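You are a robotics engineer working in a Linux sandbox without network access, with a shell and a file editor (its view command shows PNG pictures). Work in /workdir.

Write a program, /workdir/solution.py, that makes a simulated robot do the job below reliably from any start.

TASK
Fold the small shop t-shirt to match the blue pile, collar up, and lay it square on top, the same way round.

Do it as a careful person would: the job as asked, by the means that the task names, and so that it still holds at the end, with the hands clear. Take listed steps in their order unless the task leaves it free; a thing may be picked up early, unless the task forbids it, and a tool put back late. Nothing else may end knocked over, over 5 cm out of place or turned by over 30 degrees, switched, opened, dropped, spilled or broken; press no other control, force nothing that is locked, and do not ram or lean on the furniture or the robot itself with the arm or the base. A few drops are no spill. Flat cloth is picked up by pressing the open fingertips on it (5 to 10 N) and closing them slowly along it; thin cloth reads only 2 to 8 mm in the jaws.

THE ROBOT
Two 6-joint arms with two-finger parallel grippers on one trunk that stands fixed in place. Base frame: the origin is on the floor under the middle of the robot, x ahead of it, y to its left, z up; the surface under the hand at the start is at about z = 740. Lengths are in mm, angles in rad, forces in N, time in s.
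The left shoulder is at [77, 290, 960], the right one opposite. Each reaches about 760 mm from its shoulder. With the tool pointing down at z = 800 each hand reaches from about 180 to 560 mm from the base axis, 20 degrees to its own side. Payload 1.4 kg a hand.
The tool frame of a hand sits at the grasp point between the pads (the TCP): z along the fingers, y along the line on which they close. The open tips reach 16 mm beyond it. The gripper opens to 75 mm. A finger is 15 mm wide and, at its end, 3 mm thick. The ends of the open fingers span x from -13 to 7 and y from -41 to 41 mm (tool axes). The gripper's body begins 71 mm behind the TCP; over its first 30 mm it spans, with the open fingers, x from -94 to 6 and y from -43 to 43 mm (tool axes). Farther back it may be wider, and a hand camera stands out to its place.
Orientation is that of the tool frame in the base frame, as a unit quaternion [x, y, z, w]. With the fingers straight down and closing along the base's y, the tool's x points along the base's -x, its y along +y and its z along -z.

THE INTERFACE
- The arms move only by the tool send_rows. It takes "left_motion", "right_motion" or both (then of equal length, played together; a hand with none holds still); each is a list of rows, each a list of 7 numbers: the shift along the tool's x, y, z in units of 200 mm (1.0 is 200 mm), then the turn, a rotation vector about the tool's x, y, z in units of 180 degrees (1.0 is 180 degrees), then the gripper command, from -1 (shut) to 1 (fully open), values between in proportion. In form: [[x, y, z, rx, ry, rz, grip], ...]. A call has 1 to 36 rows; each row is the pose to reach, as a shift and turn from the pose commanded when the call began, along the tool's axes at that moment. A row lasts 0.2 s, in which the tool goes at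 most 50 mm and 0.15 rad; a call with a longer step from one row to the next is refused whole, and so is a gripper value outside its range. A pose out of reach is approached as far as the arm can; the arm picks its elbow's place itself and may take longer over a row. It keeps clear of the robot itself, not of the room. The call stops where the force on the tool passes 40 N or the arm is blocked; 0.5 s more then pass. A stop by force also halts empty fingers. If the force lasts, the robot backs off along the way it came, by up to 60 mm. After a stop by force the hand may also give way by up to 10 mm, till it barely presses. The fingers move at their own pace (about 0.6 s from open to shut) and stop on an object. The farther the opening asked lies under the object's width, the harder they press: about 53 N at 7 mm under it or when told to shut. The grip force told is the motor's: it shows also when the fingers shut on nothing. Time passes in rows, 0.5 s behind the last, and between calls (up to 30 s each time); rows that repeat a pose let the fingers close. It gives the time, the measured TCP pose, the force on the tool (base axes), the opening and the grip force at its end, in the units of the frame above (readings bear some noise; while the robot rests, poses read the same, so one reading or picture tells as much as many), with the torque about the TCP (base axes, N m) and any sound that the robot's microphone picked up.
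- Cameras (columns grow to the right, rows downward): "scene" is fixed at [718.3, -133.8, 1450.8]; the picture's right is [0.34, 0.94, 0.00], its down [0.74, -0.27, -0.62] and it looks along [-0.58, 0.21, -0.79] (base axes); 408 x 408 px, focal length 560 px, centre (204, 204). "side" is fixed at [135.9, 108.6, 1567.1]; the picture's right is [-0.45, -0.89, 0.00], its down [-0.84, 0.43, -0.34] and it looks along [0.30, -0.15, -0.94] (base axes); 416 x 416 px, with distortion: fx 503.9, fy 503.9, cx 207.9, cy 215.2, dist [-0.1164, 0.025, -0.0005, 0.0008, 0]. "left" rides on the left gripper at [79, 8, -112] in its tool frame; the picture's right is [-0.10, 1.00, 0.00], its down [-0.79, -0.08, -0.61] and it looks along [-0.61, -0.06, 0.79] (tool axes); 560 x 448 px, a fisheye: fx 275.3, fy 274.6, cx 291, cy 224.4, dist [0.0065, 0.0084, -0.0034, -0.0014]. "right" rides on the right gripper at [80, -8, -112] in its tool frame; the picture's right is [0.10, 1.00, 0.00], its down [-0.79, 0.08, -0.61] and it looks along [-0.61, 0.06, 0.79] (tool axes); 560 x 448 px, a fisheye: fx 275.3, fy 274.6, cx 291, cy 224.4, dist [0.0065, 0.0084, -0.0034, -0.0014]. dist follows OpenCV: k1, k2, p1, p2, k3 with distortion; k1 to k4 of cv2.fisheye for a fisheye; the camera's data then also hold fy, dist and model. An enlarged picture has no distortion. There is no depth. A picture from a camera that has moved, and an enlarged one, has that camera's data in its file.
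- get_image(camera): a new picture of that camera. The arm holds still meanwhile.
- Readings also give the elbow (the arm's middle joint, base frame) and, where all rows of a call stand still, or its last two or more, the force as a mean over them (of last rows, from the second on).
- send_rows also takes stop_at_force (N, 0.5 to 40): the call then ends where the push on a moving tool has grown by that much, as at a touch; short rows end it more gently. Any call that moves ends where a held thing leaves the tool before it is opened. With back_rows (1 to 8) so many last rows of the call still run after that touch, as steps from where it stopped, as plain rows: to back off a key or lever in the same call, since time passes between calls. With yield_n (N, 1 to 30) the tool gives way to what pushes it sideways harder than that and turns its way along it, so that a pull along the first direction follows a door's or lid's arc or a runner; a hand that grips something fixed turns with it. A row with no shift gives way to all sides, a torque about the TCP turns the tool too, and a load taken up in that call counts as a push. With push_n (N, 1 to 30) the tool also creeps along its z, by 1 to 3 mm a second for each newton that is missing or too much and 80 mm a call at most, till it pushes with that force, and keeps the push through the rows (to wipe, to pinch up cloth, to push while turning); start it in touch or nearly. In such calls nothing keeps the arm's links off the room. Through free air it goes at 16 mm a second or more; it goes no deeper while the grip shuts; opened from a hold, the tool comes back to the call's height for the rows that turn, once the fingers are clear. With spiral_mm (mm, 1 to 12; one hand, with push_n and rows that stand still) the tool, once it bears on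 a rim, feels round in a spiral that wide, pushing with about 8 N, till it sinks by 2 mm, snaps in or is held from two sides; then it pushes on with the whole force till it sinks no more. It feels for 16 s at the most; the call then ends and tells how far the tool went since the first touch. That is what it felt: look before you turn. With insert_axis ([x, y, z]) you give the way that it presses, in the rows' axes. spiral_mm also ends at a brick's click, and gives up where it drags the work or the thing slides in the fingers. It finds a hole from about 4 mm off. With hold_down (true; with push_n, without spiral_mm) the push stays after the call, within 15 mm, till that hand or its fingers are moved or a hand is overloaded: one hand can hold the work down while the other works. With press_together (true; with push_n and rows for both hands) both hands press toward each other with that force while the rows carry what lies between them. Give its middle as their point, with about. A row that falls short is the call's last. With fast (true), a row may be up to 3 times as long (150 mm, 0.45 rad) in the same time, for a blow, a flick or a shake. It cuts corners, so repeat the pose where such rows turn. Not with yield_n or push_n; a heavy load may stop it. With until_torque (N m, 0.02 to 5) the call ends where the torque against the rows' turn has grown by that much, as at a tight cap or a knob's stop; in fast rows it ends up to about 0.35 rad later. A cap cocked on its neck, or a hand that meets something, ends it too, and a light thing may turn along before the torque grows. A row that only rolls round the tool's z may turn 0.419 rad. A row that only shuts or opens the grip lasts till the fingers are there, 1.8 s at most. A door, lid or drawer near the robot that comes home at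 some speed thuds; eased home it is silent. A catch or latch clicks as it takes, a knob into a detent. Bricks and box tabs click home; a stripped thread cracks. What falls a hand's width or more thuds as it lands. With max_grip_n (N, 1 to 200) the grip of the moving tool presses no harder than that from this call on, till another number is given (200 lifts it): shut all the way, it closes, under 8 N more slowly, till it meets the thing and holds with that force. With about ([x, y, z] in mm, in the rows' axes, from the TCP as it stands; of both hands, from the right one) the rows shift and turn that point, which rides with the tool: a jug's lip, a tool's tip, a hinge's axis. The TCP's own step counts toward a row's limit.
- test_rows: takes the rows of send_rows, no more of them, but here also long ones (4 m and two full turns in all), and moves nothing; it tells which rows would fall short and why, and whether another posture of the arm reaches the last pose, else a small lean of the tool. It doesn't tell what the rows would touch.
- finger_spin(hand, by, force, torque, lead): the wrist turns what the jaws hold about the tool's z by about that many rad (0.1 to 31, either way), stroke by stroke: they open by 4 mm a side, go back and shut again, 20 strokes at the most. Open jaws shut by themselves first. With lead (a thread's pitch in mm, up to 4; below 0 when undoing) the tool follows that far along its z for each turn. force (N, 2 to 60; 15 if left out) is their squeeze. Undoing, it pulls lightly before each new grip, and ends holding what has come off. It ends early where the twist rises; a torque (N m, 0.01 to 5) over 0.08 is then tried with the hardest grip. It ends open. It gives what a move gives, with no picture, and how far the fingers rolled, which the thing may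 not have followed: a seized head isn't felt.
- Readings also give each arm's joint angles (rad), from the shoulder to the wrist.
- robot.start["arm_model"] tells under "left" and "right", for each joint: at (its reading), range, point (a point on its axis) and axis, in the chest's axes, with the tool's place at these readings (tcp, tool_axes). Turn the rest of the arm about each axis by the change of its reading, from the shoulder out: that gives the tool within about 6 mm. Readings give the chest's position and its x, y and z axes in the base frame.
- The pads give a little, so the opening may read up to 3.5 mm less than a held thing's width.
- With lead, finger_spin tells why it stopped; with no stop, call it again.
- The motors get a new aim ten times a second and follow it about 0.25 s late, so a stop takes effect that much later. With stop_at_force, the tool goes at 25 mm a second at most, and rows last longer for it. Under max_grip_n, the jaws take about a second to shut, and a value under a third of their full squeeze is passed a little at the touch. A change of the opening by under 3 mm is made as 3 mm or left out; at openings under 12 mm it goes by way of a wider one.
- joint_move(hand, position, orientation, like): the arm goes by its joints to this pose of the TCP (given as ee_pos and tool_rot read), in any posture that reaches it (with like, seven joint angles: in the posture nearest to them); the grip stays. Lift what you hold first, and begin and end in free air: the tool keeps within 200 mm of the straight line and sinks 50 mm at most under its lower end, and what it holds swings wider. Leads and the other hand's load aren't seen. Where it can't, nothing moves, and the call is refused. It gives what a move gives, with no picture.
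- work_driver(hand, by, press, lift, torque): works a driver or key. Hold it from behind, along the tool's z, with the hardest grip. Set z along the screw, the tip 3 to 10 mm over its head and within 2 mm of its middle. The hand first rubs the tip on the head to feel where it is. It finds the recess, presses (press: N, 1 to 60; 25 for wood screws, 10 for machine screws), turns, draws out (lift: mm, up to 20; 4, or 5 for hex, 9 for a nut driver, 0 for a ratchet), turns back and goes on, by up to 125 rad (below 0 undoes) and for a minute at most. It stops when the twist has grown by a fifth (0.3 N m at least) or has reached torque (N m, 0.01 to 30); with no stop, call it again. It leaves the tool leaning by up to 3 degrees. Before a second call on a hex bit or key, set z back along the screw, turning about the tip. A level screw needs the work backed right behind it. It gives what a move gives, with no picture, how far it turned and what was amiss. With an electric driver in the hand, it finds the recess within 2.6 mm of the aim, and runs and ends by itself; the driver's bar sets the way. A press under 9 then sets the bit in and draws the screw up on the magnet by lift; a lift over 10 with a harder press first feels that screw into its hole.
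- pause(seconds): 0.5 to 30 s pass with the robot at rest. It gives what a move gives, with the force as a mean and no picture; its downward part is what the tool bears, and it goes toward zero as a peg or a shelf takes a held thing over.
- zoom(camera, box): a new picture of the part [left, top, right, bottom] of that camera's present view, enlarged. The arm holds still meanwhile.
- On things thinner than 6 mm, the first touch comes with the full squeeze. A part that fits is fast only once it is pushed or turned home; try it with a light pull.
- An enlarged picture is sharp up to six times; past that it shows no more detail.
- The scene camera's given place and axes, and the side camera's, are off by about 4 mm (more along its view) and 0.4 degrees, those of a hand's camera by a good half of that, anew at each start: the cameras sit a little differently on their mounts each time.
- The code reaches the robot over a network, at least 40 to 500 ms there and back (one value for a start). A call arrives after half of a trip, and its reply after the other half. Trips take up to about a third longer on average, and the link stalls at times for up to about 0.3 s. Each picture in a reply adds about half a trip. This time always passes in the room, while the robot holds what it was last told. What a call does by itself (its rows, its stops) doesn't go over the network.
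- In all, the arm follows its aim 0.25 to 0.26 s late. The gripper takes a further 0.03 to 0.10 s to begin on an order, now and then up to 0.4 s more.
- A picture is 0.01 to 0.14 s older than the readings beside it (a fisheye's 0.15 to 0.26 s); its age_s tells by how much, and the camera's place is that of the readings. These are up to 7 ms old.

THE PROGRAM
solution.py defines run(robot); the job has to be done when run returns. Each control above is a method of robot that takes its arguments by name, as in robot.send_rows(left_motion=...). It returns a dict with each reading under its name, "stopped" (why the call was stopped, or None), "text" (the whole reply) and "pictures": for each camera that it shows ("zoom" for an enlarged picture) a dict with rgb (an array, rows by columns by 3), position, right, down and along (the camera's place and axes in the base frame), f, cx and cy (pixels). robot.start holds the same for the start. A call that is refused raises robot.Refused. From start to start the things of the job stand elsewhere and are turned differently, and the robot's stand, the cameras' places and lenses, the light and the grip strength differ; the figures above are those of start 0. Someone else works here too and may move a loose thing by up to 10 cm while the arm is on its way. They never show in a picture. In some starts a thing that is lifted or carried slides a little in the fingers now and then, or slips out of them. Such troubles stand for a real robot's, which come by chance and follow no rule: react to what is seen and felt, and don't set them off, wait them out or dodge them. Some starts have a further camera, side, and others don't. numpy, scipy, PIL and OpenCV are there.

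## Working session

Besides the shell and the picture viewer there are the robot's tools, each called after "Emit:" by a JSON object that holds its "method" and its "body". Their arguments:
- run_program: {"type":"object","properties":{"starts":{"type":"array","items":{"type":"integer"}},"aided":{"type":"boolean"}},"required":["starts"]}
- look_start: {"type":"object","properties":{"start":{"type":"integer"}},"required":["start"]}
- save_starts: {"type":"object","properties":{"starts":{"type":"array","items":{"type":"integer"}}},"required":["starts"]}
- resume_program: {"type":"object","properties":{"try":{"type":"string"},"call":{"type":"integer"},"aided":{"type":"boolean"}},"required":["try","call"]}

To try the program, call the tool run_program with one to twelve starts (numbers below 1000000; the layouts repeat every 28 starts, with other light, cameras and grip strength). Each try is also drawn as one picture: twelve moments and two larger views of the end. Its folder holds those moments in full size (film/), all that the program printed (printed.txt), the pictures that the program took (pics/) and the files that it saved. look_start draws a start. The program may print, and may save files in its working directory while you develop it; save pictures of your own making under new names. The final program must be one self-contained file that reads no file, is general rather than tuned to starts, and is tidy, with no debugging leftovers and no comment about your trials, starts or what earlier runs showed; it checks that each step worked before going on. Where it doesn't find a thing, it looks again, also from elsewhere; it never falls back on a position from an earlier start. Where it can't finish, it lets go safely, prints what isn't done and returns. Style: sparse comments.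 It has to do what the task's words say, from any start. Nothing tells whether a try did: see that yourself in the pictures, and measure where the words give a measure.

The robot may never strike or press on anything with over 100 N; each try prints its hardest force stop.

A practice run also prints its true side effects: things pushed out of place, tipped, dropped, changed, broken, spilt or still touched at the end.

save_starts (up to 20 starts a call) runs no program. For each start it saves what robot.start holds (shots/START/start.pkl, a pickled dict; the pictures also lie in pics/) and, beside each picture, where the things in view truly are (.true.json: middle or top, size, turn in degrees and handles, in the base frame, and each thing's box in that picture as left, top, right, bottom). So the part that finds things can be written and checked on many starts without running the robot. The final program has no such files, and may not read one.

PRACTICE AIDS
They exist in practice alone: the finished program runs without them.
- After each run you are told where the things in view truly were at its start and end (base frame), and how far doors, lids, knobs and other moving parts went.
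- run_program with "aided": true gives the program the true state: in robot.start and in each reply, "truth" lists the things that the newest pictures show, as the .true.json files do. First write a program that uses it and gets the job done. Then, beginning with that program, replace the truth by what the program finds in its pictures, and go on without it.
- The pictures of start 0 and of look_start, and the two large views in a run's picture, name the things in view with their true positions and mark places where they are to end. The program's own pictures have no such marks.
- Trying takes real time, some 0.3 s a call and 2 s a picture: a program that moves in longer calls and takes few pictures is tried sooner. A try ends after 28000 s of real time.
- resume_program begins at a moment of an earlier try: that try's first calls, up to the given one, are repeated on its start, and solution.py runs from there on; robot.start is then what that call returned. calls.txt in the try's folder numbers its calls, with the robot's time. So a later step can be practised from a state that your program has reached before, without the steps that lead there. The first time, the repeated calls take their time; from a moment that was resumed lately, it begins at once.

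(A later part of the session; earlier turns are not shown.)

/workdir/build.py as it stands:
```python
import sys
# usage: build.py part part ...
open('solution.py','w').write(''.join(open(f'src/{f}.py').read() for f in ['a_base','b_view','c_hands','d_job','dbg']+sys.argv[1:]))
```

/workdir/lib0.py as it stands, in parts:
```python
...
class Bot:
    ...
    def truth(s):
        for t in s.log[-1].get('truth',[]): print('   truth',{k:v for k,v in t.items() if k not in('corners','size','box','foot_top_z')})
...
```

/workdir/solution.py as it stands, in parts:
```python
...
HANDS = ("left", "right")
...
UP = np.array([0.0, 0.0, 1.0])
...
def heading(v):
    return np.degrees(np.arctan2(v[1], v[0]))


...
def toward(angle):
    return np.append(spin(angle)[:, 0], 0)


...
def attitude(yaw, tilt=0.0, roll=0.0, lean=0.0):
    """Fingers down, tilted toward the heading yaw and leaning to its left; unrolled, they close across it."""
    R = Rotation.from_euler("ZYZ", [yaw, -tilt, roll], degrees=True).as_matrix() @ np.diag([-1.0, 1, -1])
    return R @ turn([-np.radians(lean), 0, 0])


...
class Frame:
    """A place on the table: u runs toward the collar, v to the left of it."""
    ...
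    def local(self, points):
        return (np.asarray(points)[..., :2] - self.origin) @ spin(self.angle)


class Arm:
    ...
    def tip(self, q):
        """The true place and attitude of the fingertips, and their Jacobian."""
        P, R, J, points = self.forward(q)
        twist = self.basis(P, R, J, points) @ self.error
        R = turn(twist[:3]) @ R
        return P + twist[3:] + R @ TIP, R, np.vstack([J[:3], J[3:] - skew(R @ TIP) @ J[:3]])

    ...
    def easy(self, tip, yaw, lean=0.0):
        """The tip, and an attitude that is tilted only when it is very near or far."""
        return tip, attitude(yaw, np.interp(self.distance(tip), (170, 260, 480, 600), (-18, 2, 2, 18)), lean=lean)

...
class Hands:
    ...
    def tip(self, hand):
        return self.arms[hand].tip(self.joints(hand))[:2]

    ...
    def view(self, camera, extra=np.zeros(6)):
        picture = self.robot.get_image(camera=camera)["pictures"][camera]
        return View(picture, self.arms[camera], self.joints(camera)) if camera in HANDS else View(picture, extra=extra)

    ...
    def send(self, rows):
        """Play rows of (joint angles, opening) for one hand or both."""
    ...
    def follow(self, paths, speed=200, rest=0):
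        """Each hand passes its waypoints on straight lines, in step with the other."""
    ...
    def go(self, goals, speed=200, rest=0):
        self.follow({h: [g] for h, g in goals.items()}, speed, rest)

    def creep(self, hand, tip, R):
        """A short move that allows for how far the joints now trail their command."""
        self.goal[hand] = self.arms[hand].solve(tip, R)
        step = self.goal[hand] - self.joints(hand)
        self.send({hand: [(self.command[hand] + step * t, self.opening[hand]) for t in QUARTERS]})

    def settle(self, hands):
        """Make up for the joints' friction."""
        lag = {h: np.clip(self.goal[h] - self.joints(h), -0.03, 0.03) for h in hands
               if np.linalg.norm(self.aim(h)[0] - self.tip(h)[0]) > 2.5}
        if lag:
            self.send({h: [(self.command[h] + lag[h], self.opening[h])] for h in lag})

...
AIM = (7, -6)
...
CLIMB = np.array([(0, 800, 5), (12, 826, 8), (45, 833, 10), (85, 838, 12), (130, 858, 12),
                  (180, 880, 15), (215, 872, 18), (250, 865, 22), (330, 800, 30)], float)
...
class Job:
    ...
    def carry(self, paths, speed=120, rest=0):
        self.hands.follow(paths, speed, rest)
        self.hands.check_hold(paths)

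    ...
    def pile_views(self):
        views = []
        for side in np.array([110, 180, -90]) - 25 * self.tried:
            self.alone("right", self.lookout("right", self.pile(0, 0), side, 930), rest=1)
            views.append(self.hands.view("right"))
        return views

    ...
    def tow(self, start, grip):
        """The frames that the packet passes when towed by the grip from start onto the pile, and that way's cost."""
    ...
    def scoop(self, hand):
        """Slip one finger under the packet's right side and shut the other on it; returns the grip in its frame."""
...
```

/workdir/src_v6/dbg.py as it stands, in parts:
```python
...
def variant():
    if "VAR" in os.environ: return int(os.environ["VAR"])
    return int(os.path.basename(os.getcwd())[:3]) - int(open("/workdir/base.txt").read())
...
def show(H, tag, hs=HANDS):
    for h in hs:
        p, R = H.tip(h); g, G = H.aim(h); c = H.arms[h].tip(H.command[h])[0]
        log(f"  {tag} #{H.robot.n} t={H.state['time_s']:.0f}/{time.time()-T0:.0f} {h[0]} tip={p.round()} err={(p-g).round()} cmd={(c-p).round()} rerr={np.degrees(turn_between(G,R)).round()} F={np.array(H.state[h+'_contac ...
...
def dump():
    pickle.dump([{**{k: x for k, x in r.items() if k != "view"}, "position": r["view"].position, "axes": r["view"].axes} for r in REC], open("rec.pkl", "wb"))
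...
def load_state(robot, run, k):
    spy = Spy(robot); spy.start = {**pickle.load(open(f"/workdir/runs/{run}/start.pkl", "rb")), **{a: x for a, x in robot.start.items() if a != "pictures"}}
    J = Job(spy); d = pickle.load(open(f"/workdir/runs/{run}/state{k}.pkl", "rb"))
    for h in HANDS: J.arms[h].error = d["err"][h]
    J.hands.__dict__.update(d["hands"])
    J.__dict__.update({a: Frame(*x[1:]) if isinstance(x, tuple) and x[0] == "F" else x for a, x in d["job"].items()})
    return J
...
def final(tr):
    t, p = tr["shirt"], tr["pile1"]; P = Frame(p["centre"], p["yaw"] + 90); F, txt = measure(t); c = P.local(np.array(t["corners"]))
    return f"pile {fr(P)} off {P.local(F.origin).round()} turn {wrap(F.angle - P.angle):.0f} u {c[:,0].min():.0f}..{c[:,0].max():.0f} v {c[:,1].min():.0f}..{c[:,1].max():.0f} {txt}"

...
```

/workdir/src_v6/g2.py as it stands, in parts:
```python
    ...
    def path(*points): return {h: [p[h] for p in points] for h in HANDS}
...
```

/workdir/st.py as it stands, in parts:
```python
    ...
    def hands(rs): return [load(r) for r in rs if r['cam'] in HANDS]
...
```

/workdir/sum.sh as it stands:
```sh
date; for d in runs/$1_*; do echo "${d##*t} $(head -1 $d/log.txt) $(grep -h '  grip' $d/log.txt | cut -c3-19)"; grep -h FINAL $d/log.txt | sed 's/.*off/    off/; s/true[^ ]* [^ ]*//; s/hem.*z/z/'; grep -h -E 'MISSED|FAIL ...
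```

```bash
cd /workdir && for f in g1 g2 e19 e18 e17 e16 e15 e14; do echo "#### $f"; cat src/$f.py; done; for d in runs/0[3-5]*; do echo "${d##*/} $(head -1 $d/log.txt 2>/dev/null| cut -c1-60)"; done | awk '{split($1,a,"_"); k=a[1]; $1=""; if(!(k SUBSEP $0 in s)){s[k,$0]=1; o[k]=o[k] " |" $0}} END{for(k in o) print k, o[k]}' | sort | cut -c1-300
```

```text
#### g1

def run(robot):
    J = load_state(robot, "033_start375", 5); H = J.hands; var = variant(); log("variant", var)
    force, W, inset, mode = [(4, 40, 32, 0), (6, 0, 32, 1)][var]
    J.find_packet()
    for k in range(3):
        K = J.packet; by = 68; c = K(0, 0); shift = np.array([12, -15, 0.])
        a0 = min(K.angle + heading((J.size / 2 - inset) * [i, j]) + np.arange(-4, 5) * 0 for i, j in [(1, 1)])[0] if 0 else 90 - by / 2
        d = np.abs(toward(a0 - K.angle)[:2]); r = min((J.size / 2 - inset) / d); log("r", r)
        def pose(h, t, z):
            a = a0 + by * t; p = at_height(c + shift * t + SIDE[h] * (r + 5 * min(1, 3 * t)) * toward(a), z)
            if mode == 0: return p, attitude(a - 90 - 70 * SIDE[h], 22)
            return p, attitude(a - 90, 5, lean=-15 * SIDE[h])
        H.rise(HANDS, 850)
        H.follow({h: [(*pose(h, 0, 850), W), pose(h, 0, 768)] for h in HANDS}); H.settle(HANDS, rounds=1)
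        H.press(HANDS, force, 12)
        H.slide({h: [pose(h, t, 745) for t in np.arange(1, 6) / 5] for h in HANDS}, force)
        J.packet = Frame(c + shift, K.angle + by - 10)
        J.find_packet()
    dump()
#### g2

def run(robot):
    J = load_state(robot, "043_start509", 6); H = J.hands
    H.command = {h: H.joints(h) for h in HANDS}; H.goal = dict(H.command); H.opening = dict.fromkeys(HANDS, 0)
    F = Frame((294, 49), 7.5)
    def snap(tag):
        TAG[0] = tag; H.view("left"); H.view("scene"); show(H, tag); t = H.robot.truth.get("shirt"); log("   ", measure(t)[1])
    def both(u, out, z, lean, *w): return {h: (F(u, (71 + out) * SIDE[h], TABLE + z), sideways(h, F.angle, 30, lean), *w) for h in HANDS}
    def path(*points): return {h: [p[h] for p in points] for h in HANDS}
    z, lean, out = [(38, 10, 5), (46, 10, 5), (36, -5, 0)][variant() % 3]
    H.follow(path(both(55, 0, 18, 0, 30), both(55, 28, 75, 0), both(115, out, 75, lean, 0), both(115, out, z, lean)), 120); H.settle(HANDS); snap("mid")
    H.follow(path(both(20, out, z, lean), both(-15, out + 10, z + 3, 0)), 120); snap("swept")
    H.follow(path(both(-15, 50, 110, -10)), 120); snap("up")
    dump()
#### e19

def run(robot):
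    J = Job(Spy(robot)); H = J.hands
    H.go({"right": (np.array([380, -60, 770.]), attitude(-45, lean=40)), "left": (np.array([320, 300, 800.]), attitude(0))}, rest=2)
    show(H, "before")
    rows = {"right": [(H.shifted("right", np.array([-x, 0, 0.])), 30) for x in (20, 40, 60, 80, 100, 120, 140, 160, 180)],
            "left": [(H.shifted("left", np.array([0, 0, x * .5])), 30) for x in (20, 40, 60, 80, 100, 120, 140, 160, 180)]}
    H.send(rows); show(H, "after")
    H.send({h: [(H.command[h], 30)] * 5 for h in HANDS}); show(H, "held")
    H.send({h: [(H.shifted(h, np.array([x, 0, 0.])), 30) for x in (25, 50, 75, 100, 100, 100)] for h in HANDS}); show(H, "out 100")
    for h in HANDS:
        P, R = H.arms[h].forward(H.command[h])[:2]
        H.state = H.robot.joint_move(hand=h, position=P.tolist(), orientation=Rotation.from_matrix(R).as_quat().tolist(), like=np.insert(H.command[h], 2, 0).tolist())
    show(H, "sync")
    H.send({h: [(H.shifted(h, np.array([0, 0, x])), 30) for x in (20, 40, 40, 40)] for h in HANDS}); show(H, "up 40")
#### e18

def lookout(H, hand, centre, side=None, height=950):
    arm = H.arms[hand]
    p = at_height(centre, 0) + 150 * toward(90 * SIDE[hand] if side is None else side)
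    p = at_height(arm.base, height) + toward(arm.bearing(p)) * np.clip(arm.distance(p), 260, 440)
    yaw = arm.bearing(p) + np.clip(wrap(heading(centre[:2] - p[:2]) - arm.bearing(p)), -105, 105)
    return p, attitude(yaw), 75
def run(robot):
    H = Hands(Spy(robot))
    views = [View(H.state["pictures"][h], H.arms[h], H.joints(h)) for h in HANDS]
    fixed = [c for c in H.state["pictures"] if c not in HANDS]; tags = ["start"] * 2
    for k, (p, yaw, tilt, roll) in enumerate((((480, 150, 900), -20, 15, 20), ((400, 300, 950), 90, 0, 0), ((420, 250, 955), -5, 10, -70), ((300, 400, 930), 20, 0, -60))):
        H.go({h: (np.array(p) * [1, SIDE[h], 1], attitude(yaw * SIDE[h], tilt, roll * SIDE[h]), 20) for h in HANDS}, 240, rest=1)
        views += [H.view(h) for h in HANDS]; tags += [f"p{k}"] * 2
    views += [H.view(c) for c in fixed]; tags += fixed
    QS = []
    frame, score = Map(views, CLOTH, 10).search(Shirt(None).outline(), range(-180, 180, 5)); log(frame.origin, frame.angle, score)
    shirt = calibrate(Shirt(frame), views, H.arms); S = shirt.frame
    P, score = Map(views, 775, 8, S.place(shirt.outline())).search(rectangle(244, 215), range(-90, 90, 6)); log("pile", P.origin, P.angle, score)
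    H.go({h: lookout(H, h, S(270, 0)) for h in HANDS}, 240, rest=1); views += [H.view(h) for h in HANDS]; tags += ["look"] * 2
    for side in (-90, 110, 180):
        H.go({"right": lookout(H, "right", P(0, 0), side, 930), "left": ((320, 430, 930), attitude(-40))}, 240, rest=1); views.append(H.view("right")); tags.append(f"pile{side}")
    pickle.dump(dict(views=[dict(tag=t, picture=v.picture, position=v.position, axes=v.axes) for t, v in zip(tags, views)], truth=H.robot.truth, truth0=robot.start["truth"], S=(S.origin, S.angle), half=shirt.half, P=(P.origin, P.angle)), open("data.pkl", "wb"))
#### e17

def e(a): return Frame((0, 0), a)(1, 0, 0)
def run(robot):
    H, S = resumed(robot, "009_start253"); var = variant(); log("variant", var)
    h = "right"; arm = H.arms[h]; P = Frame((424, -450), 20)
    H.go({"left": (np.array([330, 480, 930]), attitude(-40, 45, 0), 75)}, 240)
    g = np.array([316, 196, CLOTH]); a = -50; d = e(a + 90); W = 48
    R = att(a + 4, 0, 30); off = (W / 2 + 1.5) * R[:, 1]
    p = at_height(g - 12 * d, TABLE) + off
    H.follow({h: [(p + 110 * UP - 60 * d, R, W), (p + 60 * UP, R, W), (p + 12 * UP, R, W)]}); H.settle([h], rounds=1); show(H, "hover", [h])
    H.press([h], 3, 8); show(H, "pressed", [h])
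    H.send({h: [(H.shifted(h, d * 30 * t + 2 * UP * t), W) for t in np.arange(1, 5) / 4]}); show(H, "under", [h]); snap(H, "under", h)
    close(H, [h], drift=-UP * off[2] * 0.7); show(H, "closed", [h]); snap(H, "closed", h)
    p = H.tip(h)[0]; H.goal[h] = H.joints(h)
    b = np.array([p, p + 130 * e(a - 90 + 25), P(0, 330 + 130), P(0, 330)])
    th = a - 90; pts = []; last = p
    for t in np.linspace(0, 1, 9)[1:]:
        q = (1 - t) ** 3 * b[0] + 3 * t * (1 - t) ** 2 * b[1] + 3 * t * t * (1 - t) * b[2] + t ** 3 * b[3]
        th += wrap(heading(q - last) - th) * (1 - np.exp(-np.linalg.norm((q - last)[:2]) / 120)); last = q
        pts.append((at_height(q, TABLE + 55), att(th + 90, 8, 30)))
    def mv(pts, speed=120):
        H.follow({h: pts}, speed, rest=1); show(H, "moved", [h])
    log([np.round(q[0]) for q in pts])
    mv(pts); snap(H, "curve", "side", "scene", h)
    mv([(P(0, 220, 850), att(20, 8, 25)), (P(0, 100, 880), att(20, 8, 15))], 100); snap(H, "edge", "side", h)
    mv([(P(0, 0, 870), att(20, 8, 10))], 100); snap(H, "mid", "side", h)
    R2 = att(20, 8, 5)
    mv([(P(0, -60, 830), R2), (P(0, -85, 800), R2)], 80); snap(H, "laid", "side", h)
    mv([(P(0, -85, 800), R2, 30), (P(0, -135, 800), att(20, 12, 0), 30), (P(0, -145, 880), att(20, 12, -10), 50)], 100)
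    H.go({h: (P(-10, 0, 980), attitude(20, -20), 75)}, 200, rest=1); snap(H, "end", "side", h)
    H.go({h: (P(-90, 0, 900), attitude(20, 10), 75)}, 200, rest=1); snap(H, "end", h)
    H.go({h: (P(0, 200, 860), attitude(-70, 20), 75)}, 200, rest=1); snap(H, "end", h)
#### e16

def e(a): return Frame((0, 0), a)(1, 0, 0)
def run(robot):
    H, S = resumed(robot, "009_start253"); var = variant(); log("variant", var)
    h = "left"; arm = H.arms[h]
    c = np.array([355, -8, CLOTH]); th = -2; W = 42
    g = c + (114 + 8 - W / 2) * e(th)
    lift, L = [(55, 103), (24, 106)][var]
    rho, phi, s0 = 140, 26, 80
    R = facing(h, th, -4, 24)
    H.follow({h: [(g + 100 * UP, R, W), (g + 22 * UP, R, W)]}); H.settle([h], rounds=1); show(H, "hover", [h])
    H.press([h], 6, 10); show(H, "pressed", [h]); snap(H, "pressed", h)
    close(H, [h]); show(H, "closed", [h]); snap(H, "closed", h)
    c = c + s0 * e(th)
    H.follow({h: [(g + 10 * e(th) + 22 * UP, R), (c + L * e(th) + lift * UP, R)]}, 100)
    icr = c + rho * e(th + phi + 90)
    for k in range(3):
        pts = []
        for a in np.arange(1, 4) * 15 + 45 * k:
            p = icr + rho * e(th + a + phi - 90) + L * e(th + a)
            pts.append((p + lift * UP, facing(h, th + a, -4, 24)))
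        H.follow({h: pts}, 120); show(H, "moved", [h]); snap(H, f"turn{a}", "side", "scene", h)
    p, R = pts[-1]; d = e(th + a)
    p = at_height(p + 35 * d, TABLE + 18)
    H.follow({h: [(p, R), (p, R, 30), (p + 35 * d, R, 30), (p + 40 * d + 100 * UP, R)]}, 100)
    H.go({h: (np.array([330, 330, 950]), attitude(-20, 10, -60))}); snap(H, "end", "side", "scene", h)
#### e15

def e(a): return Frame((0, 0), a)(1, 0, 0)
def run(robot):
    H, S = resumed(robot, "009_start253"); var = variant(); log("variant", var)
    h = "left"; arm = H.arms[h]
    c = np.array([355, -8, CLOTH]); g = np.array([440, -98, CLOTH]); th = heading(g - c); L = np.linalg.norm(g - c)
    rho, phi = 70, 40
    b = arm.bearing(g)
    def pose(p, a):
        tilt = np.clip((arm.distance(p) - 440) / 5.5, 0, 40); bb = arm.bearing(p)
        return attitude(bb, tilt, 0) @ turn([0, 0, -np.radians(np.clip(b + a - bb, -110, 110))])
    W = [20, 40][var]
    R = pose(g, 0)
    H.follow({h: [(g + 100 * UP, R, W), (g + 22 * UP, R, W)]}); H.settle([h], rounds=1); show(H, "hover", [h])
    H.press([h], 6, 10); show(H, "pressed", [h]); snap(H, "pressed", h)
    if var == 1: close(H, [h]); show(H, "closed", [h]); snap(H, "closed", h)
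    icr = c + rho * e(th + phi + 90)
    dz = H.arms[h].tip(H.command[h])[0][2] - CLOTH
    H.goal[h] = H.command[h]
    for k in range(4):
        pts = []
        for a in np.arange(1, 4) * 15 + 45 * k:
            p = icr + rho * e(th + a + phi - 90) + L * e(th + a)
            pts.append((p + [dz, 22][var] * UP, pose(p, a)))
        H.follow({h: pts}, 100, **[dict(push_n=5), {}][var]); show(H, "moved", [h]); snap(H, f"turn{a}", "side", "scene")
    p, R = pts[-1]
    if var == 1: H.go({h: (p - 12 * UP, R)}); H.go({h: (p - 12 * UP, R, 36)}, rest=2)
    H.go({h: (p + 110 * UP, R)})
    park(H, [h]); snap(H, "end", "side", "scene")
#### e14

def e(a): return Frame((0, 0), a)(1, 0, 0)
def run(robot):
    H, S = resumed(robot, "009_start253"); var = variant(); log("variant", var)
    h = "left"
    lift, L, rho, phi, s0 = [(60, 110, 85, 45, 220), (130, 95, 55, 45, 170)][var]
    c = np.array([355, -8, CLOTH]); th = 90
    p, R = scoop2(H, h, np.array([355, 112, CLOTH]), -e(th), att(0, 0, -30), depth=12, force=4)
    def mv(pts, speed=120):
        H.follow({h: pts}, speed, rest=1); show(H, "moved", [h])
    c = c + s0 * e(th)
    mv([(p + 30 * UP, R), (c + L * e(th) + lift * UP, att(0, 0, -20))])
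    snap(H, "left", "side", "scene")
    icr = c + rho * e(th - phi - 90)
    for k in range(4):
        pts = []
        for a in np.arange(1, 4) * 15 + 45 * k:
            c = icr + rho * e(th - a - phi + 90)
            pts.append((c + L * e(th - a) + lift * UP, att(-a * 150 / 180, 0, -20 * np.cos(np.radians(a)) ** 2)))
        mv(pts); snap(H, f"turn{a}", "side", "scene")
    p, R = pts[-1]
    d = e(-100)
    mv([(p + 30 * d, R), (at_height(p + (35 + lift * 0.25) * d, 765), R)])
    p = at_height(p + (35 + lift * 0.25) * d, 765)
    mv([(p, R, 30), (p + 35 * d, R, 30), (p + 40 * d + 100 * UP, R, 30)])
    park(H, [h]); snap(H, "end", "side", "scene")
030  | variant 1
031  | variant 0
032  | [229.5 -1.9] 5.0 0.8490914980097567 | [248.5 -20. ] 0.0 0.8315265015321845 | [242.1 -16.3] 25.0 0.862148341940078 | [298.5 160. ] 0.0 0.8852625709086335 | [258.5 -60. ] 0.0 0.8911801114401376 | [199.5 58.1] 5.0 0.9079380431608459 | [232.3 -83.7] 10.0 0.9087078878306477 | [269.5 118.1] 5.0 0.8
033  | == 0 find the shirt and the pile
034  | variant 0
035  | variant 0
036  | variant 1
037  | variant 0 | variant 1 | variant 2 | variant 3
038  | fold 0 stack 0 | fold 1 stack 1 | fold 2 stack 2 | fold 0 stack 3 | fold 1 stack 0 | fold 2 stack 1 | fold 0 stack 2 | fold 1 stack 3 | fold 2 stack 0 | fold 0 stack 1 | fold 1 stack 2 | fold 2 stack 3
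039  | left 60 -35 [(np.int64(220), True), 'every row is in reach',
040  | before #1 t=5/2 l tip=[325. 299. 805.] err=[ 5. -1. 5.] c
041  | slack 0 late 0 | slack 22 late 1 | slack 40 late 0 | slack 0 late 1 | slack 22 late 0 | slack 40 late 1
042  | late 0 | late 1
043  | pat 25 | spread 25 | pat 38 | spread 38
044  | held #4 t=177/506 l tip=[348. 126. 767.] err=[0. 0. 0.] cm
045  | mid #3 t=179/38 l tip=[278. 121. 773.] err=[ -2. 2. -12.
046  | mid #3 t=179/40 l tip=[277. 113. 759.] err=[12. -4. -5.] c
047  | mid #3 t=179/30 l tip=[279. 120. 795.] err=[ -1. 1. -10.
048  | mid #3 t=179/37 l tip=[272. 148. 758.] err=[ -4. -2. -10.
049  | mid #3 t=179/36 l tip=[284. 138. 767.] err=[ -3. 2. -11.
050  | mid #3 t=181/44 l tip=[294. 136. 760.] err=[ -9. 0. -10.
051  | mid #4 t=180/40 l tip=[398. 139. 776.] err=[-0. -1. -2.] c
052  | mid #4 t=180/41 l tip=[398. 139. 783.] err=[-0. -0. -3.] c
053  | mid #4 t=180/38 l tip=[398. 137. 771.] err=[-1. 3. -5.] c
054  | base
055  | held #2 t=193/1044 l tip=[360. 65. 762.] err=[0. 0. 0.] c
056  | mid #3 t=197/38 l tip=[411. 74. 795.] err=[-3. -1. 9.] c
057  | up #3 t=196/79 l tip=[357. 88. 811.] err=[ 6. -4. -4.] cm
058  | base
059  | base
```

```bash
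cd /workdir && f=$(ls -d runs/038_* | head -1); grep -n -i -A8 "CLIMB" $f/solution.py | sed -n 1,70p; for d in runs/038_*; do echo "${d##*t} $(head -1 $d/log.txt) $(grep -h FINAL $d/log.txt | sed 's/.*off/off/; s/true[^ ]* [^ ]*//')"; done; nproc
```

```text
602:         climb=880, beyond=-3, drop=((130, 876, 12), (85, 872, 10), (28, 830, 5)), last=(19, 5), depth=30)
603-
604-
605-def strip(left, right):
606-    """The outline of the shirt with both sides folded in, to these distances from its middle."""
607-    sides = (STRIP[:, 1] > 90)[:, None] * [0, 1]
608-    return joined(STRIP + sides * (left - 105), STRIP + sides * (right - 105))
609-
610-
--
901:        profile = np.array([(0, PILE_TOP + T["last"][0], T["last"][1]), *T["drop"][::-1], (180, T["climb"], 15), (250, T["climb"] - 15, 22), (330, 800, 30)])
902-
903-        def pose(back):
904-            z, lean = (np.interp(back, profile[:, 0], column) for column in profile.T[1:])
905-            x, y, angle = (np.interp(-back, -left, column) for column in (*places.T[:2], [F.angle for F in way]))
906-            return np.array([x, y, z]) + T["beyond"] * toward(P.angle - 90) * max(0, 1 - back / 180) - T["hook"] * toward(P.angle) * np.interp(back, [0, 10, 60, 180], [0, 1, 1, 0]), attitude(angle, 8, lean=lean)
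907-        self.carry({hand: [pose(back) for back in (*np.arange(left[0] - 15, 270, -50), 250)]}, rest=1)
908-        H.view(hand)
909-        self.carry({hand: [pose(back) for back in (215, 180, *profile[len(T['drop'])::-1, 0])]}, 100, rest=1)
420 fold 0 stack 0 off [-28.   6.] turn -1 u -138..86 v -99..109  size 188x209 neck [82.  9.] hem [ 91.  38.  63. -33.] z 796 top 825
421 fold 1 stack 1 
422 fold 2 stack 2 
423 fold 0 stack 3 
425 fold 1 stack 0 off [-15.  -2.] turn 5 u -127..95 v -110..108  size 214x199 neck [100.  -7.] hem [ 95.  28.  69. -64.] z 795 top 824
427 fold 2 stack 1 off [-7. -0.] turn -6 u -119..112 v -121..109  size 208x209 neck [115.  -8.] hem [111.  44. 102. -31.] z 794 top 821
428 fold 0 stack 2 off [ -2. -23.] turn -11 u -122..126 v -141..100  size 212x204 neck [115. -16.] hem [81. 47. 78.  7.] z 794 top 818
434 fold 1 stack 3 
435 fold 2 stack 0 
438 fold 0 stack 1 off [-19.  24.] turn -2 u -121..94 v -102..142  size 195x224 neck [129.  47.] hem [ 87.  27.  85. -66.] z 793 top 824
439 fold 1 stack 2 off [21.  7.] turn -3 u -92..134 v -106..122  size 207x216 neck [106.   2.] hem [ 68.  28.  43. -69.] z 794 top 818
442 fold 2 stack 3 off [-5. 13.] turn -3 u -125..114 v -104..120  size 216x209 neck [123. -10.] hem [ 90.   9.  79. -55.] z 794 top 820
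2
```

```bash
cd /workdir && f=$(ls -d runs/038_* | head -1); tail -14 $f/solution.py | cut -c1-260; cat src/g3.py; cat base.txt; cat snaps.py sn.py; ls shots | head -40 | tr '\n' ' '
```

```text
after(Job, "find_packet", lambda J, r: "shirt" in J.hands.robot.truth and log("  ", measure(J.hands.robot.truth["shirt"])[1]))

def final(tr):
    t, p = tr["shirt"], tr["pile1"]; P = Frame(p["centre"], p["yaw"] + 90); F, txt = measure(t); c = P.local(np.array(t["corners"]))
    return f"pile {fr(P)} off {P.local(F.origin).round()} turn {wrap(F.angle - P.angle):.0f} u {c[:,0].min():.0f}..{c[:,0].max():.0f} v {c[:,1].min():.0f}..{c[:,1].max():.0f} {txt}"

def run(robot):
    k = [0, 1, 2, 3, 5, 7, 8, 14, 15, 18, 19, 22].index(start_number() % 28) if start_number() else variant()
    a, b = k % 3, k % 4
    T.update([dict(), dict(sweep=55), dict(shoulder=462, span=44, land=24, sweep=40)][a])
    early = ((130, 858, 12), (85, 838, 12), (12, 828, 8))
    T.update([dict(hook=20, drop=((130, 876, 12), (85, 868, 10), (12, 822, 5))), dict(drop=early), dict(spot=-20), dict(drop=early, hook=20)][b])
    log("fold", a, "stack", b)
    play(Job(Spy(robot)))

def run(robot):
    J = load_state(robot, "054_start559", 7); H = J.hands
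    H.opening = dict.fromkeys(HANDS, 0)
    F = Frame(J.packet(116, 0), J.packet.angle - 180)
    def snap(tag):
        TAG[0] = tag; H.view("right"); H.view("scene"); show(H, tag); t = H.robot.truth.get("shirt"); log("   ", measure(t)[1])
    def both(u, out, z, lean, *w): return {h: (F(u, (80 + out) * SIDE[h], TABLE + z), sideways(h, F.angle, 30, lean), *w) for h in HANDS}
    def path(*points): return {h: [p[h] for p in points] for h in HANDS}
    H.command = {h: H.arms[h].solve(*both(55, 0, 18, 0)[h]) for h in HANDS}; H.goal = dict(H.command)
    v = variant()
    if v == 0:
        H.follow(path(both(55, 0, 18, 0, 30), both(55, 28, 75, 0), both(115, 5, 75, 10, 0), both(115, 5, 46, 10)), 120); snap("mid")
    if v == 1:
        H.follow(path(both(55, 0, 18, 0, 30), both(55, 28, 75, 0)), 120); snap("up")
    dump()
56
from ov import *
ims=[]
for d in sys.argv[2:]:
  R=rec(d)
  for r in R:
    if r['cam'] in HANDS: im=cv2.resize(load(r).picture['rgb'][60:300,140:440,::-1],(275,220),interpolation=cv2.INTER_AREA)
    else:
        v=load(r); x,y=v.project(np.array([[380,60,770.]])); x,y=int(x[0]),int(y[0]); im=cv2.resize(v.picture['rgb'][max(y-88,0):y+88,max(x-110,0):x+110,::-1],(275,220),interpolation=cv2.INTER_CUBIC)
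    ims.append(label(np.uint8(np.clip(im*(105/np.median(im)),0,255)),f"{d[:3]} {r['tag']} {r['cam']}"))
sheet(ims,int(sys.argv[1]))
from ov import *
ims=[]
for d in sys.argv[2:]:
  for r in rec(d+'_*'):
    if r['cam'] in HANDS: im=cv2.resize(load(r).picture['rgb'][40:360,90:490,::-1],(375,300),interpolation=cv2.INTER_AREA)
    else:
        v=load(r); x,y=v.project(np.array([[400,-20,770.]])); x,y=int(x[0]),int(y[0]); im=cv2.resize(v.picture['rgb'][max(y-100,0):y+100,max(x-125,0):x+125,::-1],(375,300),interpolation=cv2.INTER_CUBIC)
    ims.append(label(np.uint8(np.clip(im*(105/np.median(im)),0,255)),f"{d} {r['tag']} {r['cam']}"))
sheet(ims,int(sys.argv[1]))
0 1 10 1032 11 113 12 13 131 14 141 15 16 169 17 18 19 197 2 20 21 22 225 23 24 25 253 26 27 28 281 29 3 30 300035 309 4 5 5033 57 
```

```bash
cd /workdir && for f in e10 e11 e12 e13; do echo "#### $f"; cat src/$f.py | cut -c1-220; done; grep -h -- "-- 10" runs/059_start612/log.txt runs/059_start595/log.txt runs/059_start615/log.txt; ls runs/059_start612/pics | grep -c side;  ls runs/059_start595/pics | grep -c side; ls runs/059_start615/pics | grep -c side
```

```text
#### e10

def run(robot):
    H, S = resumed(robot, "009_start253"); var = variant(); log("variant", var)
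    F = Frame((372, -25), -2); V = {"left": 70, "right": -80}
    H.go({h: (F(-20, 150 * SIDE[h], 880), facing(h, F.angle, 20), 44) for h in HANDS}, 240)
    scoops(H, {h: (F(0, V[h]), facing(h, F.angle, 32)) for h in HANDS}, F(1, 0) - F(0, 0), depth=20)
    def both(pts, speed=120):
        H.follow({h: [(G(u, V[h], TABLE + z), facing(h, G.angle, l), *w) for G, u, z, l, *w in pts] for h in HANDS}, speed, rest=1); show(H, "moved")
    both([(F, 25, 60, 30), (F, 30, 160, 15), (F, 30, 255, 5)])
    snap(H, "hang", "side", "scene", *HANDS)
    G = Frame((290, 0), 30)
    both([(G, 0, 255, 0)])
    snap(H, "turned", "side", "scene", *HANDS)
    both([(G, 40, 205, 0), (G, 100, 140, 0), (G, 165, 75, 0), (G, 200, 40, 0)], 100)
    snap(H, "draped", "side", "scene", *HANDS)
    both([(G, 210, 25, 0), (G, 210, 25, 0, 36), (G, 250, 30, 10, 36), (G, 255, 110, 15, 36)], 100)
    park(H); snap(H, "end", "side", "scene")
#### e11

def run(robot):
    H, S = resumed(robot, "009_start253"); A = S.angle; var = variant(); log("variant", var)
    h = "right"; arm = H.arms[h]
    a = S(225, -10); back = S(-190, 0) - S(0, 0)
    H.follow({h: [(a + 120 * UP, att(A, 5), 50), (a + 16 * UP, att(A, 5), 50)]}); H.settle([h]); H.press([h], 6, 10); show(H, "pressed", [h])
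    p0, R0, _ = arm.tip(H.command[h]); q = H.command[h]; rows = []
    for t in np.linspace(0, 1, 14)[1:]:
        q = arm.solve(p0 + back * t, blend(R0, att(A, -8), t), q); rows.append((q, 50))
    H.send({h: rows[:6]}); show(H, "slid", [h]); H.send({h: rows[6:]}); H.goal[h] = q; show(H, "slid", [h])
    p, R = H.tip(h); H.go({h: (p + 100 * UP, R)})
    park(H); snap(H, "near", "side", "scene")
#### e12

def run(robot):
    H, S = resumed(robot, "009_start253"); var = variant(); log("variant", var)
    F = Frame((550, -19), -3); V = {"left": 82, "right": -82}; W = 46
    H.go({h: (F(-40, 160 * SIDE[h], 880), facing(h, F.angle, 10, 30), W) for h in HANDS}, 240)
    H.follow({h: [(F(0, V[h], 830), facing(h, F.angle, 8, 35), W), (F(0, V[h], 760), facing(h, F.angle, 8, 35), W)] for h in HANDS})
    H.settle(HANDS); show(H, "hover"); H.press(HANDS, 8, 10); show(H, "pressed"); snap(H, "pressed", *HANDS)
    close(H, HANDS); show(H, "closed"); snap(H, "closed", *HANDS)
    def both(pts, speed=120):
        H.follow({h: [(F(u, V[h] + 4 * SIDE[h], TABLE + z), facing(h, F.angle, l, 30), *w) for u, z, l, *w in pts] for h in HANDS}, speed, rest=1); show(H, "moved")
    both([(5, 60, 15), (10, 160, 25), (0, 270, 32)])
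    snap(H, "up", "side", "scene", *HANDS)
    both([(-80, 250, 15), (-160, 200, 5)])
    snap(H, "over", "side", "scene", *HANDS)
    both([(-220, 140, 0), (-270, 70, 0)])
    snap(H, "down", "side", "scene", *HANDS)
#### e13

def run(robot):
    H, S = resumed(robot, "009_start253"); var = variant(); log("variant", var)
    F = Frame((562, -19), -3)
    inner, W, V, lean = [(-42, 50, 86, 3), (-55, 62, 84, 0)][var]
    u0 = inner + W / 2
    H.go({h: (F(-50, 160 * SIDE[h], 880), facing(h, F.angle, 10, 30), W) for h in HANDS}, 240)
    H.follow({h: [(F(u0, V * SIDE[h], 830), facing(h, F.angle, lean, 35), W), (F(u0, V * SIDE[h], 760), facing(h, F.angle, lean, 35), W)] for h in HANDS})
    H.settle(HANDS, rounds=1); show(H, "hover"); H.press(HANDS, 8, 10); show(H, "pressed"); snap(H, "pressed", *HANDS)
    close(H, HANDS); show(H, "closed"); snap(H, "closed", *HANDS)
    def both(pts, speed=120):
        H.follow({h: [(F(u, (V + 6) * SIDE[h], TABLE + z), facing(h, F.angle, l, 30), *w) for u, z, l, *w in pts] for h in HANDS}, speed, rest=1); show(H, "moved")
    both([(u0 + 5, 60, 15), (0, 160, 25), (-12, 265, 32)])
    snap(H, "up", "side", "scene", *HANDS)
    f = -62
    both([(f - 15, 225, 15), (f - 80, 165, 5)])
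    snap(H, "over", "side", *HANDS)
    both([(f - 150, 100, 0)])
    snap(H, "over", "side", *HANDS)
    both([(f - 200, 50, 0), (f - 222, 20, 0)])
    snap(H, "down", "scene", *HANDS)
    both([(f - 222, 20, 0, 30), (f - 255, 20, -5, 30), (f - 262, 90, -5, 30)])
    park(H); snap(H, "end", "side", "scene")
-- 10 call 224 t=329/1450 pics 72 shirt (72,-103)@16.6 packet (399,43)@364.9 pile (364,-381)@7.0
-- 10 call 224 t=337/1497 pics 72 shirt (48,-41)@7.3 packet (431,21)@367.9 pile (538,-404)@5.7
-- 10 call 224 t=396/1687 pics 72 shirt (62,-65)@9.6 packet (460,10)@13.8 pile (503,-421)@-25.9
32
32
32
```

```bash
cd /workdir && cp solution.py final_060.py && echo 61 > base.txt && cat > src/g4.py <<'E'

def snap(J, tag, cams=("left", "side", "right")):
    TAG[0] = tag; H = J.hands
    for c in cams:
        if c in HANDS: H.view(c)
        elif c in J.mounts: H.view(c, J.mounts[c])
    show(H, tag, ["right"]); t = H.robot.truth["shirt"]; p = H.robot.truth["pile1"]; P = Frame(p["centre"], p["yaw"] + 90)
    c = np.array(t["corners"] + t["own_corners"] + [t["neck"]])
    log("    pts", np.c_[P.local(c), c[:, 2]].round().astype(int).tolist())
def watch(J):
    H = J.hands; p = np.array([470., 90, 850]); yaw = heading(J.pile(0, 100) - p)
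    H.go({"left": (p, attitude(yaw, 25), 75)})
def release(J, lean=0):
    H, hand, P = J.hands, "right", J.pile; arm = J.arms[hand]
    away = H.tip(hand)[0] + 50 * toward(P.angle - 90)
    H.send({hand: [(H.command[hand], 30)] * 2})
    H.follow({hand: [arm.easy(away, P.angle, lean), (*arm.easy(away + 90 * UP, P.angle), 50)]}, 100)
def towed(J, climb, snaps=(), lean=0):
    H, hand = J.hands, "right"; arm = J.arms[hand]; climb = np.array(climb, float)
    grip = J.scoop(hand)
    way = J.tow(J.packet, grip)[0]
    places = np.array([F(*grip) for F in way])
    left = np.r_[np.cumsum(np.linalg.norm(np.diff(places, axis=0), axis=1)[::-1])[::-1], 0]
    def pose(back):
        z, lean = (np.interp(back, climb[:, 0], column) for column in climb.T[1:])
        x, y, angle = (np.interp(-back, -left, column) for column in (*places.T[:2], [F.angle for F in way]))
        return arm.easy(np.array([x, y, z]), angle, lean)
    J.carry({hand: [pose(back) for back in (*np.arange(left[0] - 15, 270, -50), 250)]}, rest=1)
    if snaps: watch(J)
    for back in climb[climb[:, 0] < 250][::-1, 0]:
        H.creep(hand, *pose(back))
        if back in snaps: snap(J, f"b{back:.0f}")
    H.settle([hand]); release(J, lean)
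def hung(J, path, snaps=(), spot=-10, lean=0):
    """path: (back, z, lean) along the pile's v"""
    H, hand = J.hands, "right"; arm = J.arms[hand]
    J.towing_spot = lambda F: (0, spot)
    grip = J.scoop(hand); K = J.packet; P = Frame(J.pile(*AIM), J.pile.angle)
    b, z, l = path[0]
    def pose(b, z, l): return arm.easy(P(grip[0], grip[1] + b, z), P.angle, l)
    J.carry({hand: [arm.easy(K(grip[0], grip[1] - 10, 800), K.angle, 30), arm.easy(K(grip[0], grip[1] - 10, 870), K.angle, 20), arm.easy(K(grip[0], grip[1] - 10, z), K.angle, l), pose(b, z, l)]}, rest=1)
    if snaps: watch(J)
    for b, z, l in path:
        H.creep(hand, *pose(b, z, l))
        if b in snaps: snap(J, f"b{b:.0f}")
    H.settle([hand]); release(J, lean)
BASE = CLIMB.tolist()
VARS = [
    ("059_start612", "base", lambda J: towed(J, BASE, (180, 130, 85, 0))),
    ("059_start612", "hung", lambda J: hung(J, [(200, 975, 5), (160, 960, 8), (130, 930, 10), (85, 890, 12), (45, 850, 12), (12, 820, 8), (0, 800, 5)], (200, 130, 85, 0))),
    ("059_start612", "lean", lambda J: towed(J, [(b, z, 30 if b > 300 else 60) for b, z, l in BASE], (180, 130, 85, 0), 50)),
]
def run(robot):
    name, label, f = VARS[variant()]; log(name[-3:], label)
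    J = load_state(robot, name, 10); TAG[0] = "11"
    f(J)
    TAG[0] = "12"; J.pile_views(); log("   FINAL", final(J.hands.robot.truth)); dump()
E
python3 build.py g4 && python3 -m py_compile solution.py
```

```text
(no output)
```

Emit:
{"method": "resume_program", "body": {"try": "059_start612", "call": 224, "aided": true}}

```text
start 612: the program ran to its end; ended at 392 s after 50 calls; force stops 0; side effects: none; picture: runs/061_start612/film.png
truly, at the start (base frame, mm): small shop t-shirt middle [500.0, 54.0, 742.0], its own corners (two of the hem, then the upper outer ends) [[264.0, -158.0, 742.0], [220.0, 204.0, 743.0], [592.0, 342.0, 743.0], [659.0, -203.0, 743.0]], the middle of its top edge [722.0, 82.0, 742.0], 100% lying open; folded blue t-shirt middle [373.0, -378.0, 771.0], turned -81.0 degrees; folded blue t-shirt middle [384.0, -366.0, 750.0], turned -83.0 degrees
truly, at the end (base frame, mm): small shop t-shirt middle [362.0, -384.0, 795.0], its own corners (two of the hem, then the upper outer ends) [[478.0, -316.0, 792.0], [477.0, -396.0, 787.0], [391.0, -408.0, 791.0], [381.0, -385.0, 801.0]], the middle of its top edge [471.0, -373.0, 796.0], 27% lying open; folded blue t-shirt middle [373.0, -378.0, 771.0], turned -81.0 degrees; folded blue t-shirt middle [384.0, -366.0, 750.0], turned -83.0 degrees
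```

Emit:
{"method": "resume_program", "body": {"try": "059_start612", "call": 224, "aided": true}}

```text
start 612: the program ran to its end; ended at 391 s after 49 calls; force stops 0; side effects: none; picture: runs/062_start612/film.png
truly, at the start (base frame, mm): small shop t-shirt middle [500.0, 54.0, 742.0], its own corners (two of the hem, then the upper outer ends) [[264.0, -158.0, 742.0], [220.0, 204.0, 743.0], [592.0, 342.0, 743.0], [659.0, -203.0, 743.0]], the middle of its top edge [722.0, 82.0, 742.0], 100% lying open; folded blue t-shirt middle [373.0, -378.0, 771.0], turned -81.0 degrees; folded blue t-shirt middle [384.0, -366.0, 750.0], turned -83.0 degrees
truly, at the end (base frame, mm): small shop t-shirt middle [355.0, -362.0, 787.0], its own corners (two of the hem, then the upper outer ends) [[452.0, -208.0, 742.0], [463.0, -389.0, 784.0], [386.0, -401.0, 796.0], [381.0, -244.0, 750.0]], the middle of its top edge [464.0, -371.0, 792.0], 32% lying open; folded blue t-shirt middle [373.0, -378.0, 771.0], turned -81.0 degrees; folded blue t-shirt middle [384.0, -366.0, 750.0], turned -83.0 degrees
```

Emit:
{"method": "resume_program", "body": {"try": "059_start612", "call": 224, "aided": true}}

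```text
start 612: the program ran to its end; ended at 392 s after 49 calls; force stops 0; side effects: none; picture: runs/063_start612/film.png
truly, at the start (base frame, mm): small shop t-shirt middle [500.0, 54.0, 742.0], its own corners (two of the hem, then the upper outer ends) [[264.0, -158.0, 742.0], [220.0, 204.0, 743.0], [592.0, 342.0, 743.0], [659.0, -203.0, 743.0]], the middle of its top edge [722.0, 82.0, 742.0], 100% lying open; folded blue t-shirt middle [373.0, -378.0, 771.0], turned -81.0 degrees; folded blue t-shirt middle [384.0, -366.0, 750.0], turned -83.0 degrees
truly, at the end (base frame, mm): small shop t-shirt middle [367.0, -377.0, 796.0], its own corners (two of the hem, then the upper outer ends) [[490.0, -325.0, 792.0], [458.0, -399.0, 783.0], [392.0, -405.0, 798.0], [387.0, -379.0, 800.0]], the middle of its top edge [469.0, -387.0, 791.0], 26% lying open; folded blue t-shirt middle [373.0, -378.0, 771.0], turned -81.0 degrees; folded blue t-shirt middle [384.0, -366.0, 750.0], turned -83.0 degrees
```

```bash
cd /workdir; for r in 061 062 063; do grep -v "creep\|reach\|agree\|refit" runs/${r}_*/log.txt | cut -c1-260; done
```

```text
612 base
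  settle #8 t=337/733 r tip=[392. -38. 768.] err=[4. 2. 2.] cmd=[ 3.  5. -4.] rerr=[ 0. -1. -0.] F=[-4. -2.  2.] w=49.0
  press  #12 t=343/754 r tip=[395. -32. 753.] err=[  8.   8. -12.] cmd=[ -1.  -1. -12.] rerr=[ 2. -1. -0.] F=[-2. -2.  4.] w=45.6
  close  #17 t=351/794 r tip=[392.  -7. 751.] err=[  5.  32. -15.] cmd=[ -0.   1. -14.] rerr=[ 2. -1. -0.] F=[-5. -3.  5.] w=8.0
  grip [-19. -57.] size [233.  202.4] before true (399,42)@3.4 size 216x194 neck [102.   8.] hem [102.  24. 115. -19.] z 753 top 782
  carry #21 t=355/817 r tip=[ 358. -190.  855.] err=[ -7.   6. -10.] cmd=[ 7. -6. 10.] rerr=[ 1.  2. -0.] F=[-1.  1. -3.] w=7.6
  b180 #27 t=362/852 r tip=[ 359. -264.  880.] err=[0. 1. 0.] cmd=[ 5. -8. 11.] rerr=[ 0.  0. -0.] F=[ 0.  1. -3.] w=7.6
    pts [[-72, 217, 750], [-81, 70, 873], [85, 45, 882], [146, 163, 742], [135, 118, 773], [88, 79, 809], [36, 121, 844], [28, 142, 823], [107, 100, 816]]
  b130 #31 t=364/864 r tip=[ 362. -316.  874.] err=[ 6. -1. 16.] cmd=[-2. -8. -6.] rerr=[-0. -2. -0.] F=[1. 0. 0.] w=7.6
    pts [[-80, 172, 751], [-85, 19, 865], [85, 3, 876], [141, 144, 742], [136, 97, 779], [92, 45, 806], [34, 75, 840], [24, 101, 822], [105, 66, 815]]
  b85 #35 t=366/877 r tip=[ 357. -361.  840.] err=[ 1. -1.  2.] cmd=[-4. -6. -7.] rerr=[-0. -0.  0.] F=[0. 0. 1.] w=7.6
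    pts [[-84, 167, 751], [-96, -15, 819], [80, -29, 833], [137, 139, 742], [133, 95, 786], [102, 28, 788], [23, 42, 813], [18, 69, 812], [103, 50, 799]]
  b0 #41 t=370/905 r tip=[ 365. -447.  805.] err=[ 5. -2.  5.] cmd=[-3. -9. -8.] rerr=[ 0. -0.  0.] F=[-1.  1.  2.] w=7.6
    pts [[-113, 99, 792], [-108, -98, 799], [86, -97, 803], [110, 110, 789], [113, 45, 792], [95, -28, 783], [14, -34, 791], [6, -8, 801], [96, -8, 795]]
   FINAL pile (373,-378)@9.0 off [-5.  2.] turn 2 u -115..110 v -99..110 true (367,-376)@10.6 size 217x203 neck [103. -16.] hem [120.  39. 104. -39.] z 795 top 818
612 hung
  settle #8 t=337/13 r tip=[407. -38. 768.] err=[5. 2. 2.] cmd=[ -8.   1. -11.] rerr=[ 0. -1. -0.] F=[ 0. -1.  2.] w=49.0
  press  #10 t=340/24 r tip=[408. -36. 754.] err=[  6.   4. -12.] cmd=[ -9.  -1. -11.] rerr=[ 1. -1. -1.] F=[ 2. -2.  4.] w=49.0
  close  #16 t=348/65 r tip=[398. -11. 751.] err=[ -4.  29. -15.] cmd=[ -0.   2. -12.] rerr=[ 0.  1. -1.] F=[-3. -2.  4.] w=8.7
  grip [-14. -61.] size [234.2 202.4] before true (397,42)@3.2 size 216x195 neck [104.   8.] hem [104.  25. 116. -20.] z 753 top 781
  carry #20 t=353/102 r tip=[ 346. -246.  972.] err=[ 6.  3. -3.] cmd=[-6. -3.  3.] rerr=[-0.  0. -1.] F=[5. 1. 1.] w=8.4
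  b200 #25 t=359/134 r tip=[ 337. -249.  974.] err=[-3.  0. -1.] cmd=[-3. -4.  4.] rerr=[-0.  0.  0.] F=[4. 2. 2.] w=8.4
    pts [[-103, 174, 810], [-98, 73, 974], [71, 83, 981], [103, 188, 752], [103, 187, 742], [57, 100, 900], [10, 143, 932], [28, 163, 764], [64, 122, 900]]
  b130 #30 t=362/150 r tip=[ 348. -318.  932.] err=[-1.  1.  2.] cmd=[ 0. -2. -7.] rerr=[-0. -0.  0.] F=[1. 0. 1.] w=8.4
    pts [[-114, 133, 788], [-94, 2, 923], [73, 12, 938], [100, 163, 742], [100, 163, 742], [61, 34, 857], [12, 74, 891], [25, 134, 750], [70, 55, 859]]
  b85 #34 t=364/161 r tip=[ 355. -364.  889.] err=[ 0. -1. -1.] cmd=[-1. -0. -7.] rerr=[-0.  0. -0.] F=[1. 0. 2.] w=8.4
    pts [[-118, 125, 784], [-98, -40, 877], [72, -34, 886], [100, 163, 742], [100, 163, 742], [62, 1, 813], [12, 32, 850], [25, 135, 749], [67, 27, 816]]
  b0 #40 t=368/192 r tip=[ 365. -445.  800.] err=[ 0.  3. -0.] cmd=[ -5. -10.  -9.] rerr=[ 1. -0.  0.] F=[1. 2. 3.] w=8.4
    pts [[-112, 115, 784], [-118, -92, 797], [83, -91, 799], [104, 155, 742], [104, 155, 742], [84, -21, 783], [9, -26, 795], [29, 132, 750], [90, -4, 791]]
   FINAL pile (373,-378)@9.0 off [-10.  21.] turn 5 u -121..105 v -93..156 true (360,-359)@14.4 size 216x229 neck [ 98. -38.] hem [127. 123.  92. -55.] z 787 top 818
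612 lean
  settle #8 t=338/20 r tip=[391. -38. 768.] err=[ 4. -0.  2.] cmd=[ 3.  7. -4.] rerr=[ 0. -1. -0.] F=[-5. -3.  2.] w=49.0
  press  #12 t=343/68 r tip=[395. -31. 754.] err=[  7.   7. -12.] cmd=[ -0.  -0. -12.] rerr=[ 2. -1. -1.] F=[-4. -1.  2.] w=46.0
  close  #17 t=350/119 r tip=[391.  -7. 749.] err=[  4.  31. -17.] cmd=[  1.   3. -12.] rerr=[ 1. -1. -1.] F=[-4. -4.  5.] w=8.7
  grip [-20. -59.] size [233.2 202. ] before true (398,42)@3.2 size 217x194 neck [102.   8.] hem [102.  24. 116. -18.] z 753 top 781
  carry #21 t=354/155 r tip=[ 364. -199.  861.] err=[-2. -1. -4.] cmd=[2. 1. 4.] rerr=[-2. -0.  0.] F=[-5.  3. -1.] w=8.4
  b180 #27 t=362/232 r tip=[ 365. -263.  886.] err=[4. 4. 6.] cmd=[-2. -3. -1.] rerr=[ 2. -1. -1.] F=[-4.  3.  1.] w=8.4
    pts [[-58, 219, 746], [-69, 68, 855], [88, 49, 849], [157, 157, 742], [144, 116, 777], [97, 91, 808], [45, 128, 854], [42, 150, 823], [127, 120, 835]]
  b130 #31 t=364/252 r tip=[ 358. -317.  858.] err=[ 0.  0. -0.] cmd=[-3. -3. -0.] rerr=[ 1. -0. -0.] F=[-4.  4.  0.] w=8.4
    pts [[-70, 196, 744], [-76, 18, 813], [77, 3, 820], [152, 157, 742], [142, 106, 770], [99, 63, 789], [31, 83, 829], [32, 109, 811], [110, 81, 808]]
  b85 #35 t=365/268 r tip=[ 357. -360.  839.] err=[1. 2. 1.] cmd=[-4. -4. -1.] rerr=[0. 0. 0.] F=[-4.  4.  1.] w=8.4
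    pts [[-80, 173, 747], [-84, -10, 799], [78, -35, 807], [144, 145, 742], [136, 98, 781], [94, 39, 784], [25, 49, 817], [24, 76, 813], [103, 50, 798]]
  b0 #41 t=370/310 r tip=[ 359. -446.  800.] err=[ 0.  0. -0.] cmd=[ 0. -9. -9.] rerr=[ 0.  0. -0.] F=[-5.  6.  1.] w=8.4
    pts [[-91, 116, 800], [-114, -74, 787], [77, -110, 782], [130, 100, 787], [124, 34, 792], [81, -34, 783], [14, -31, 798], [14, -4, 800], [93, -24, 792]]
  strain 13.0 [ 365. -496.  800.] q [-43.  60.  61.  85.  59. -55.]
   FINAL pile (373,-378)@9.0 off [2. 8.] turn -7 u -114..130 v -110..117 true (374,-370)@2.0 size 212x205 neck [ 95. -20.] hem [118.  41.  83. -32.] z 796 top 823
```

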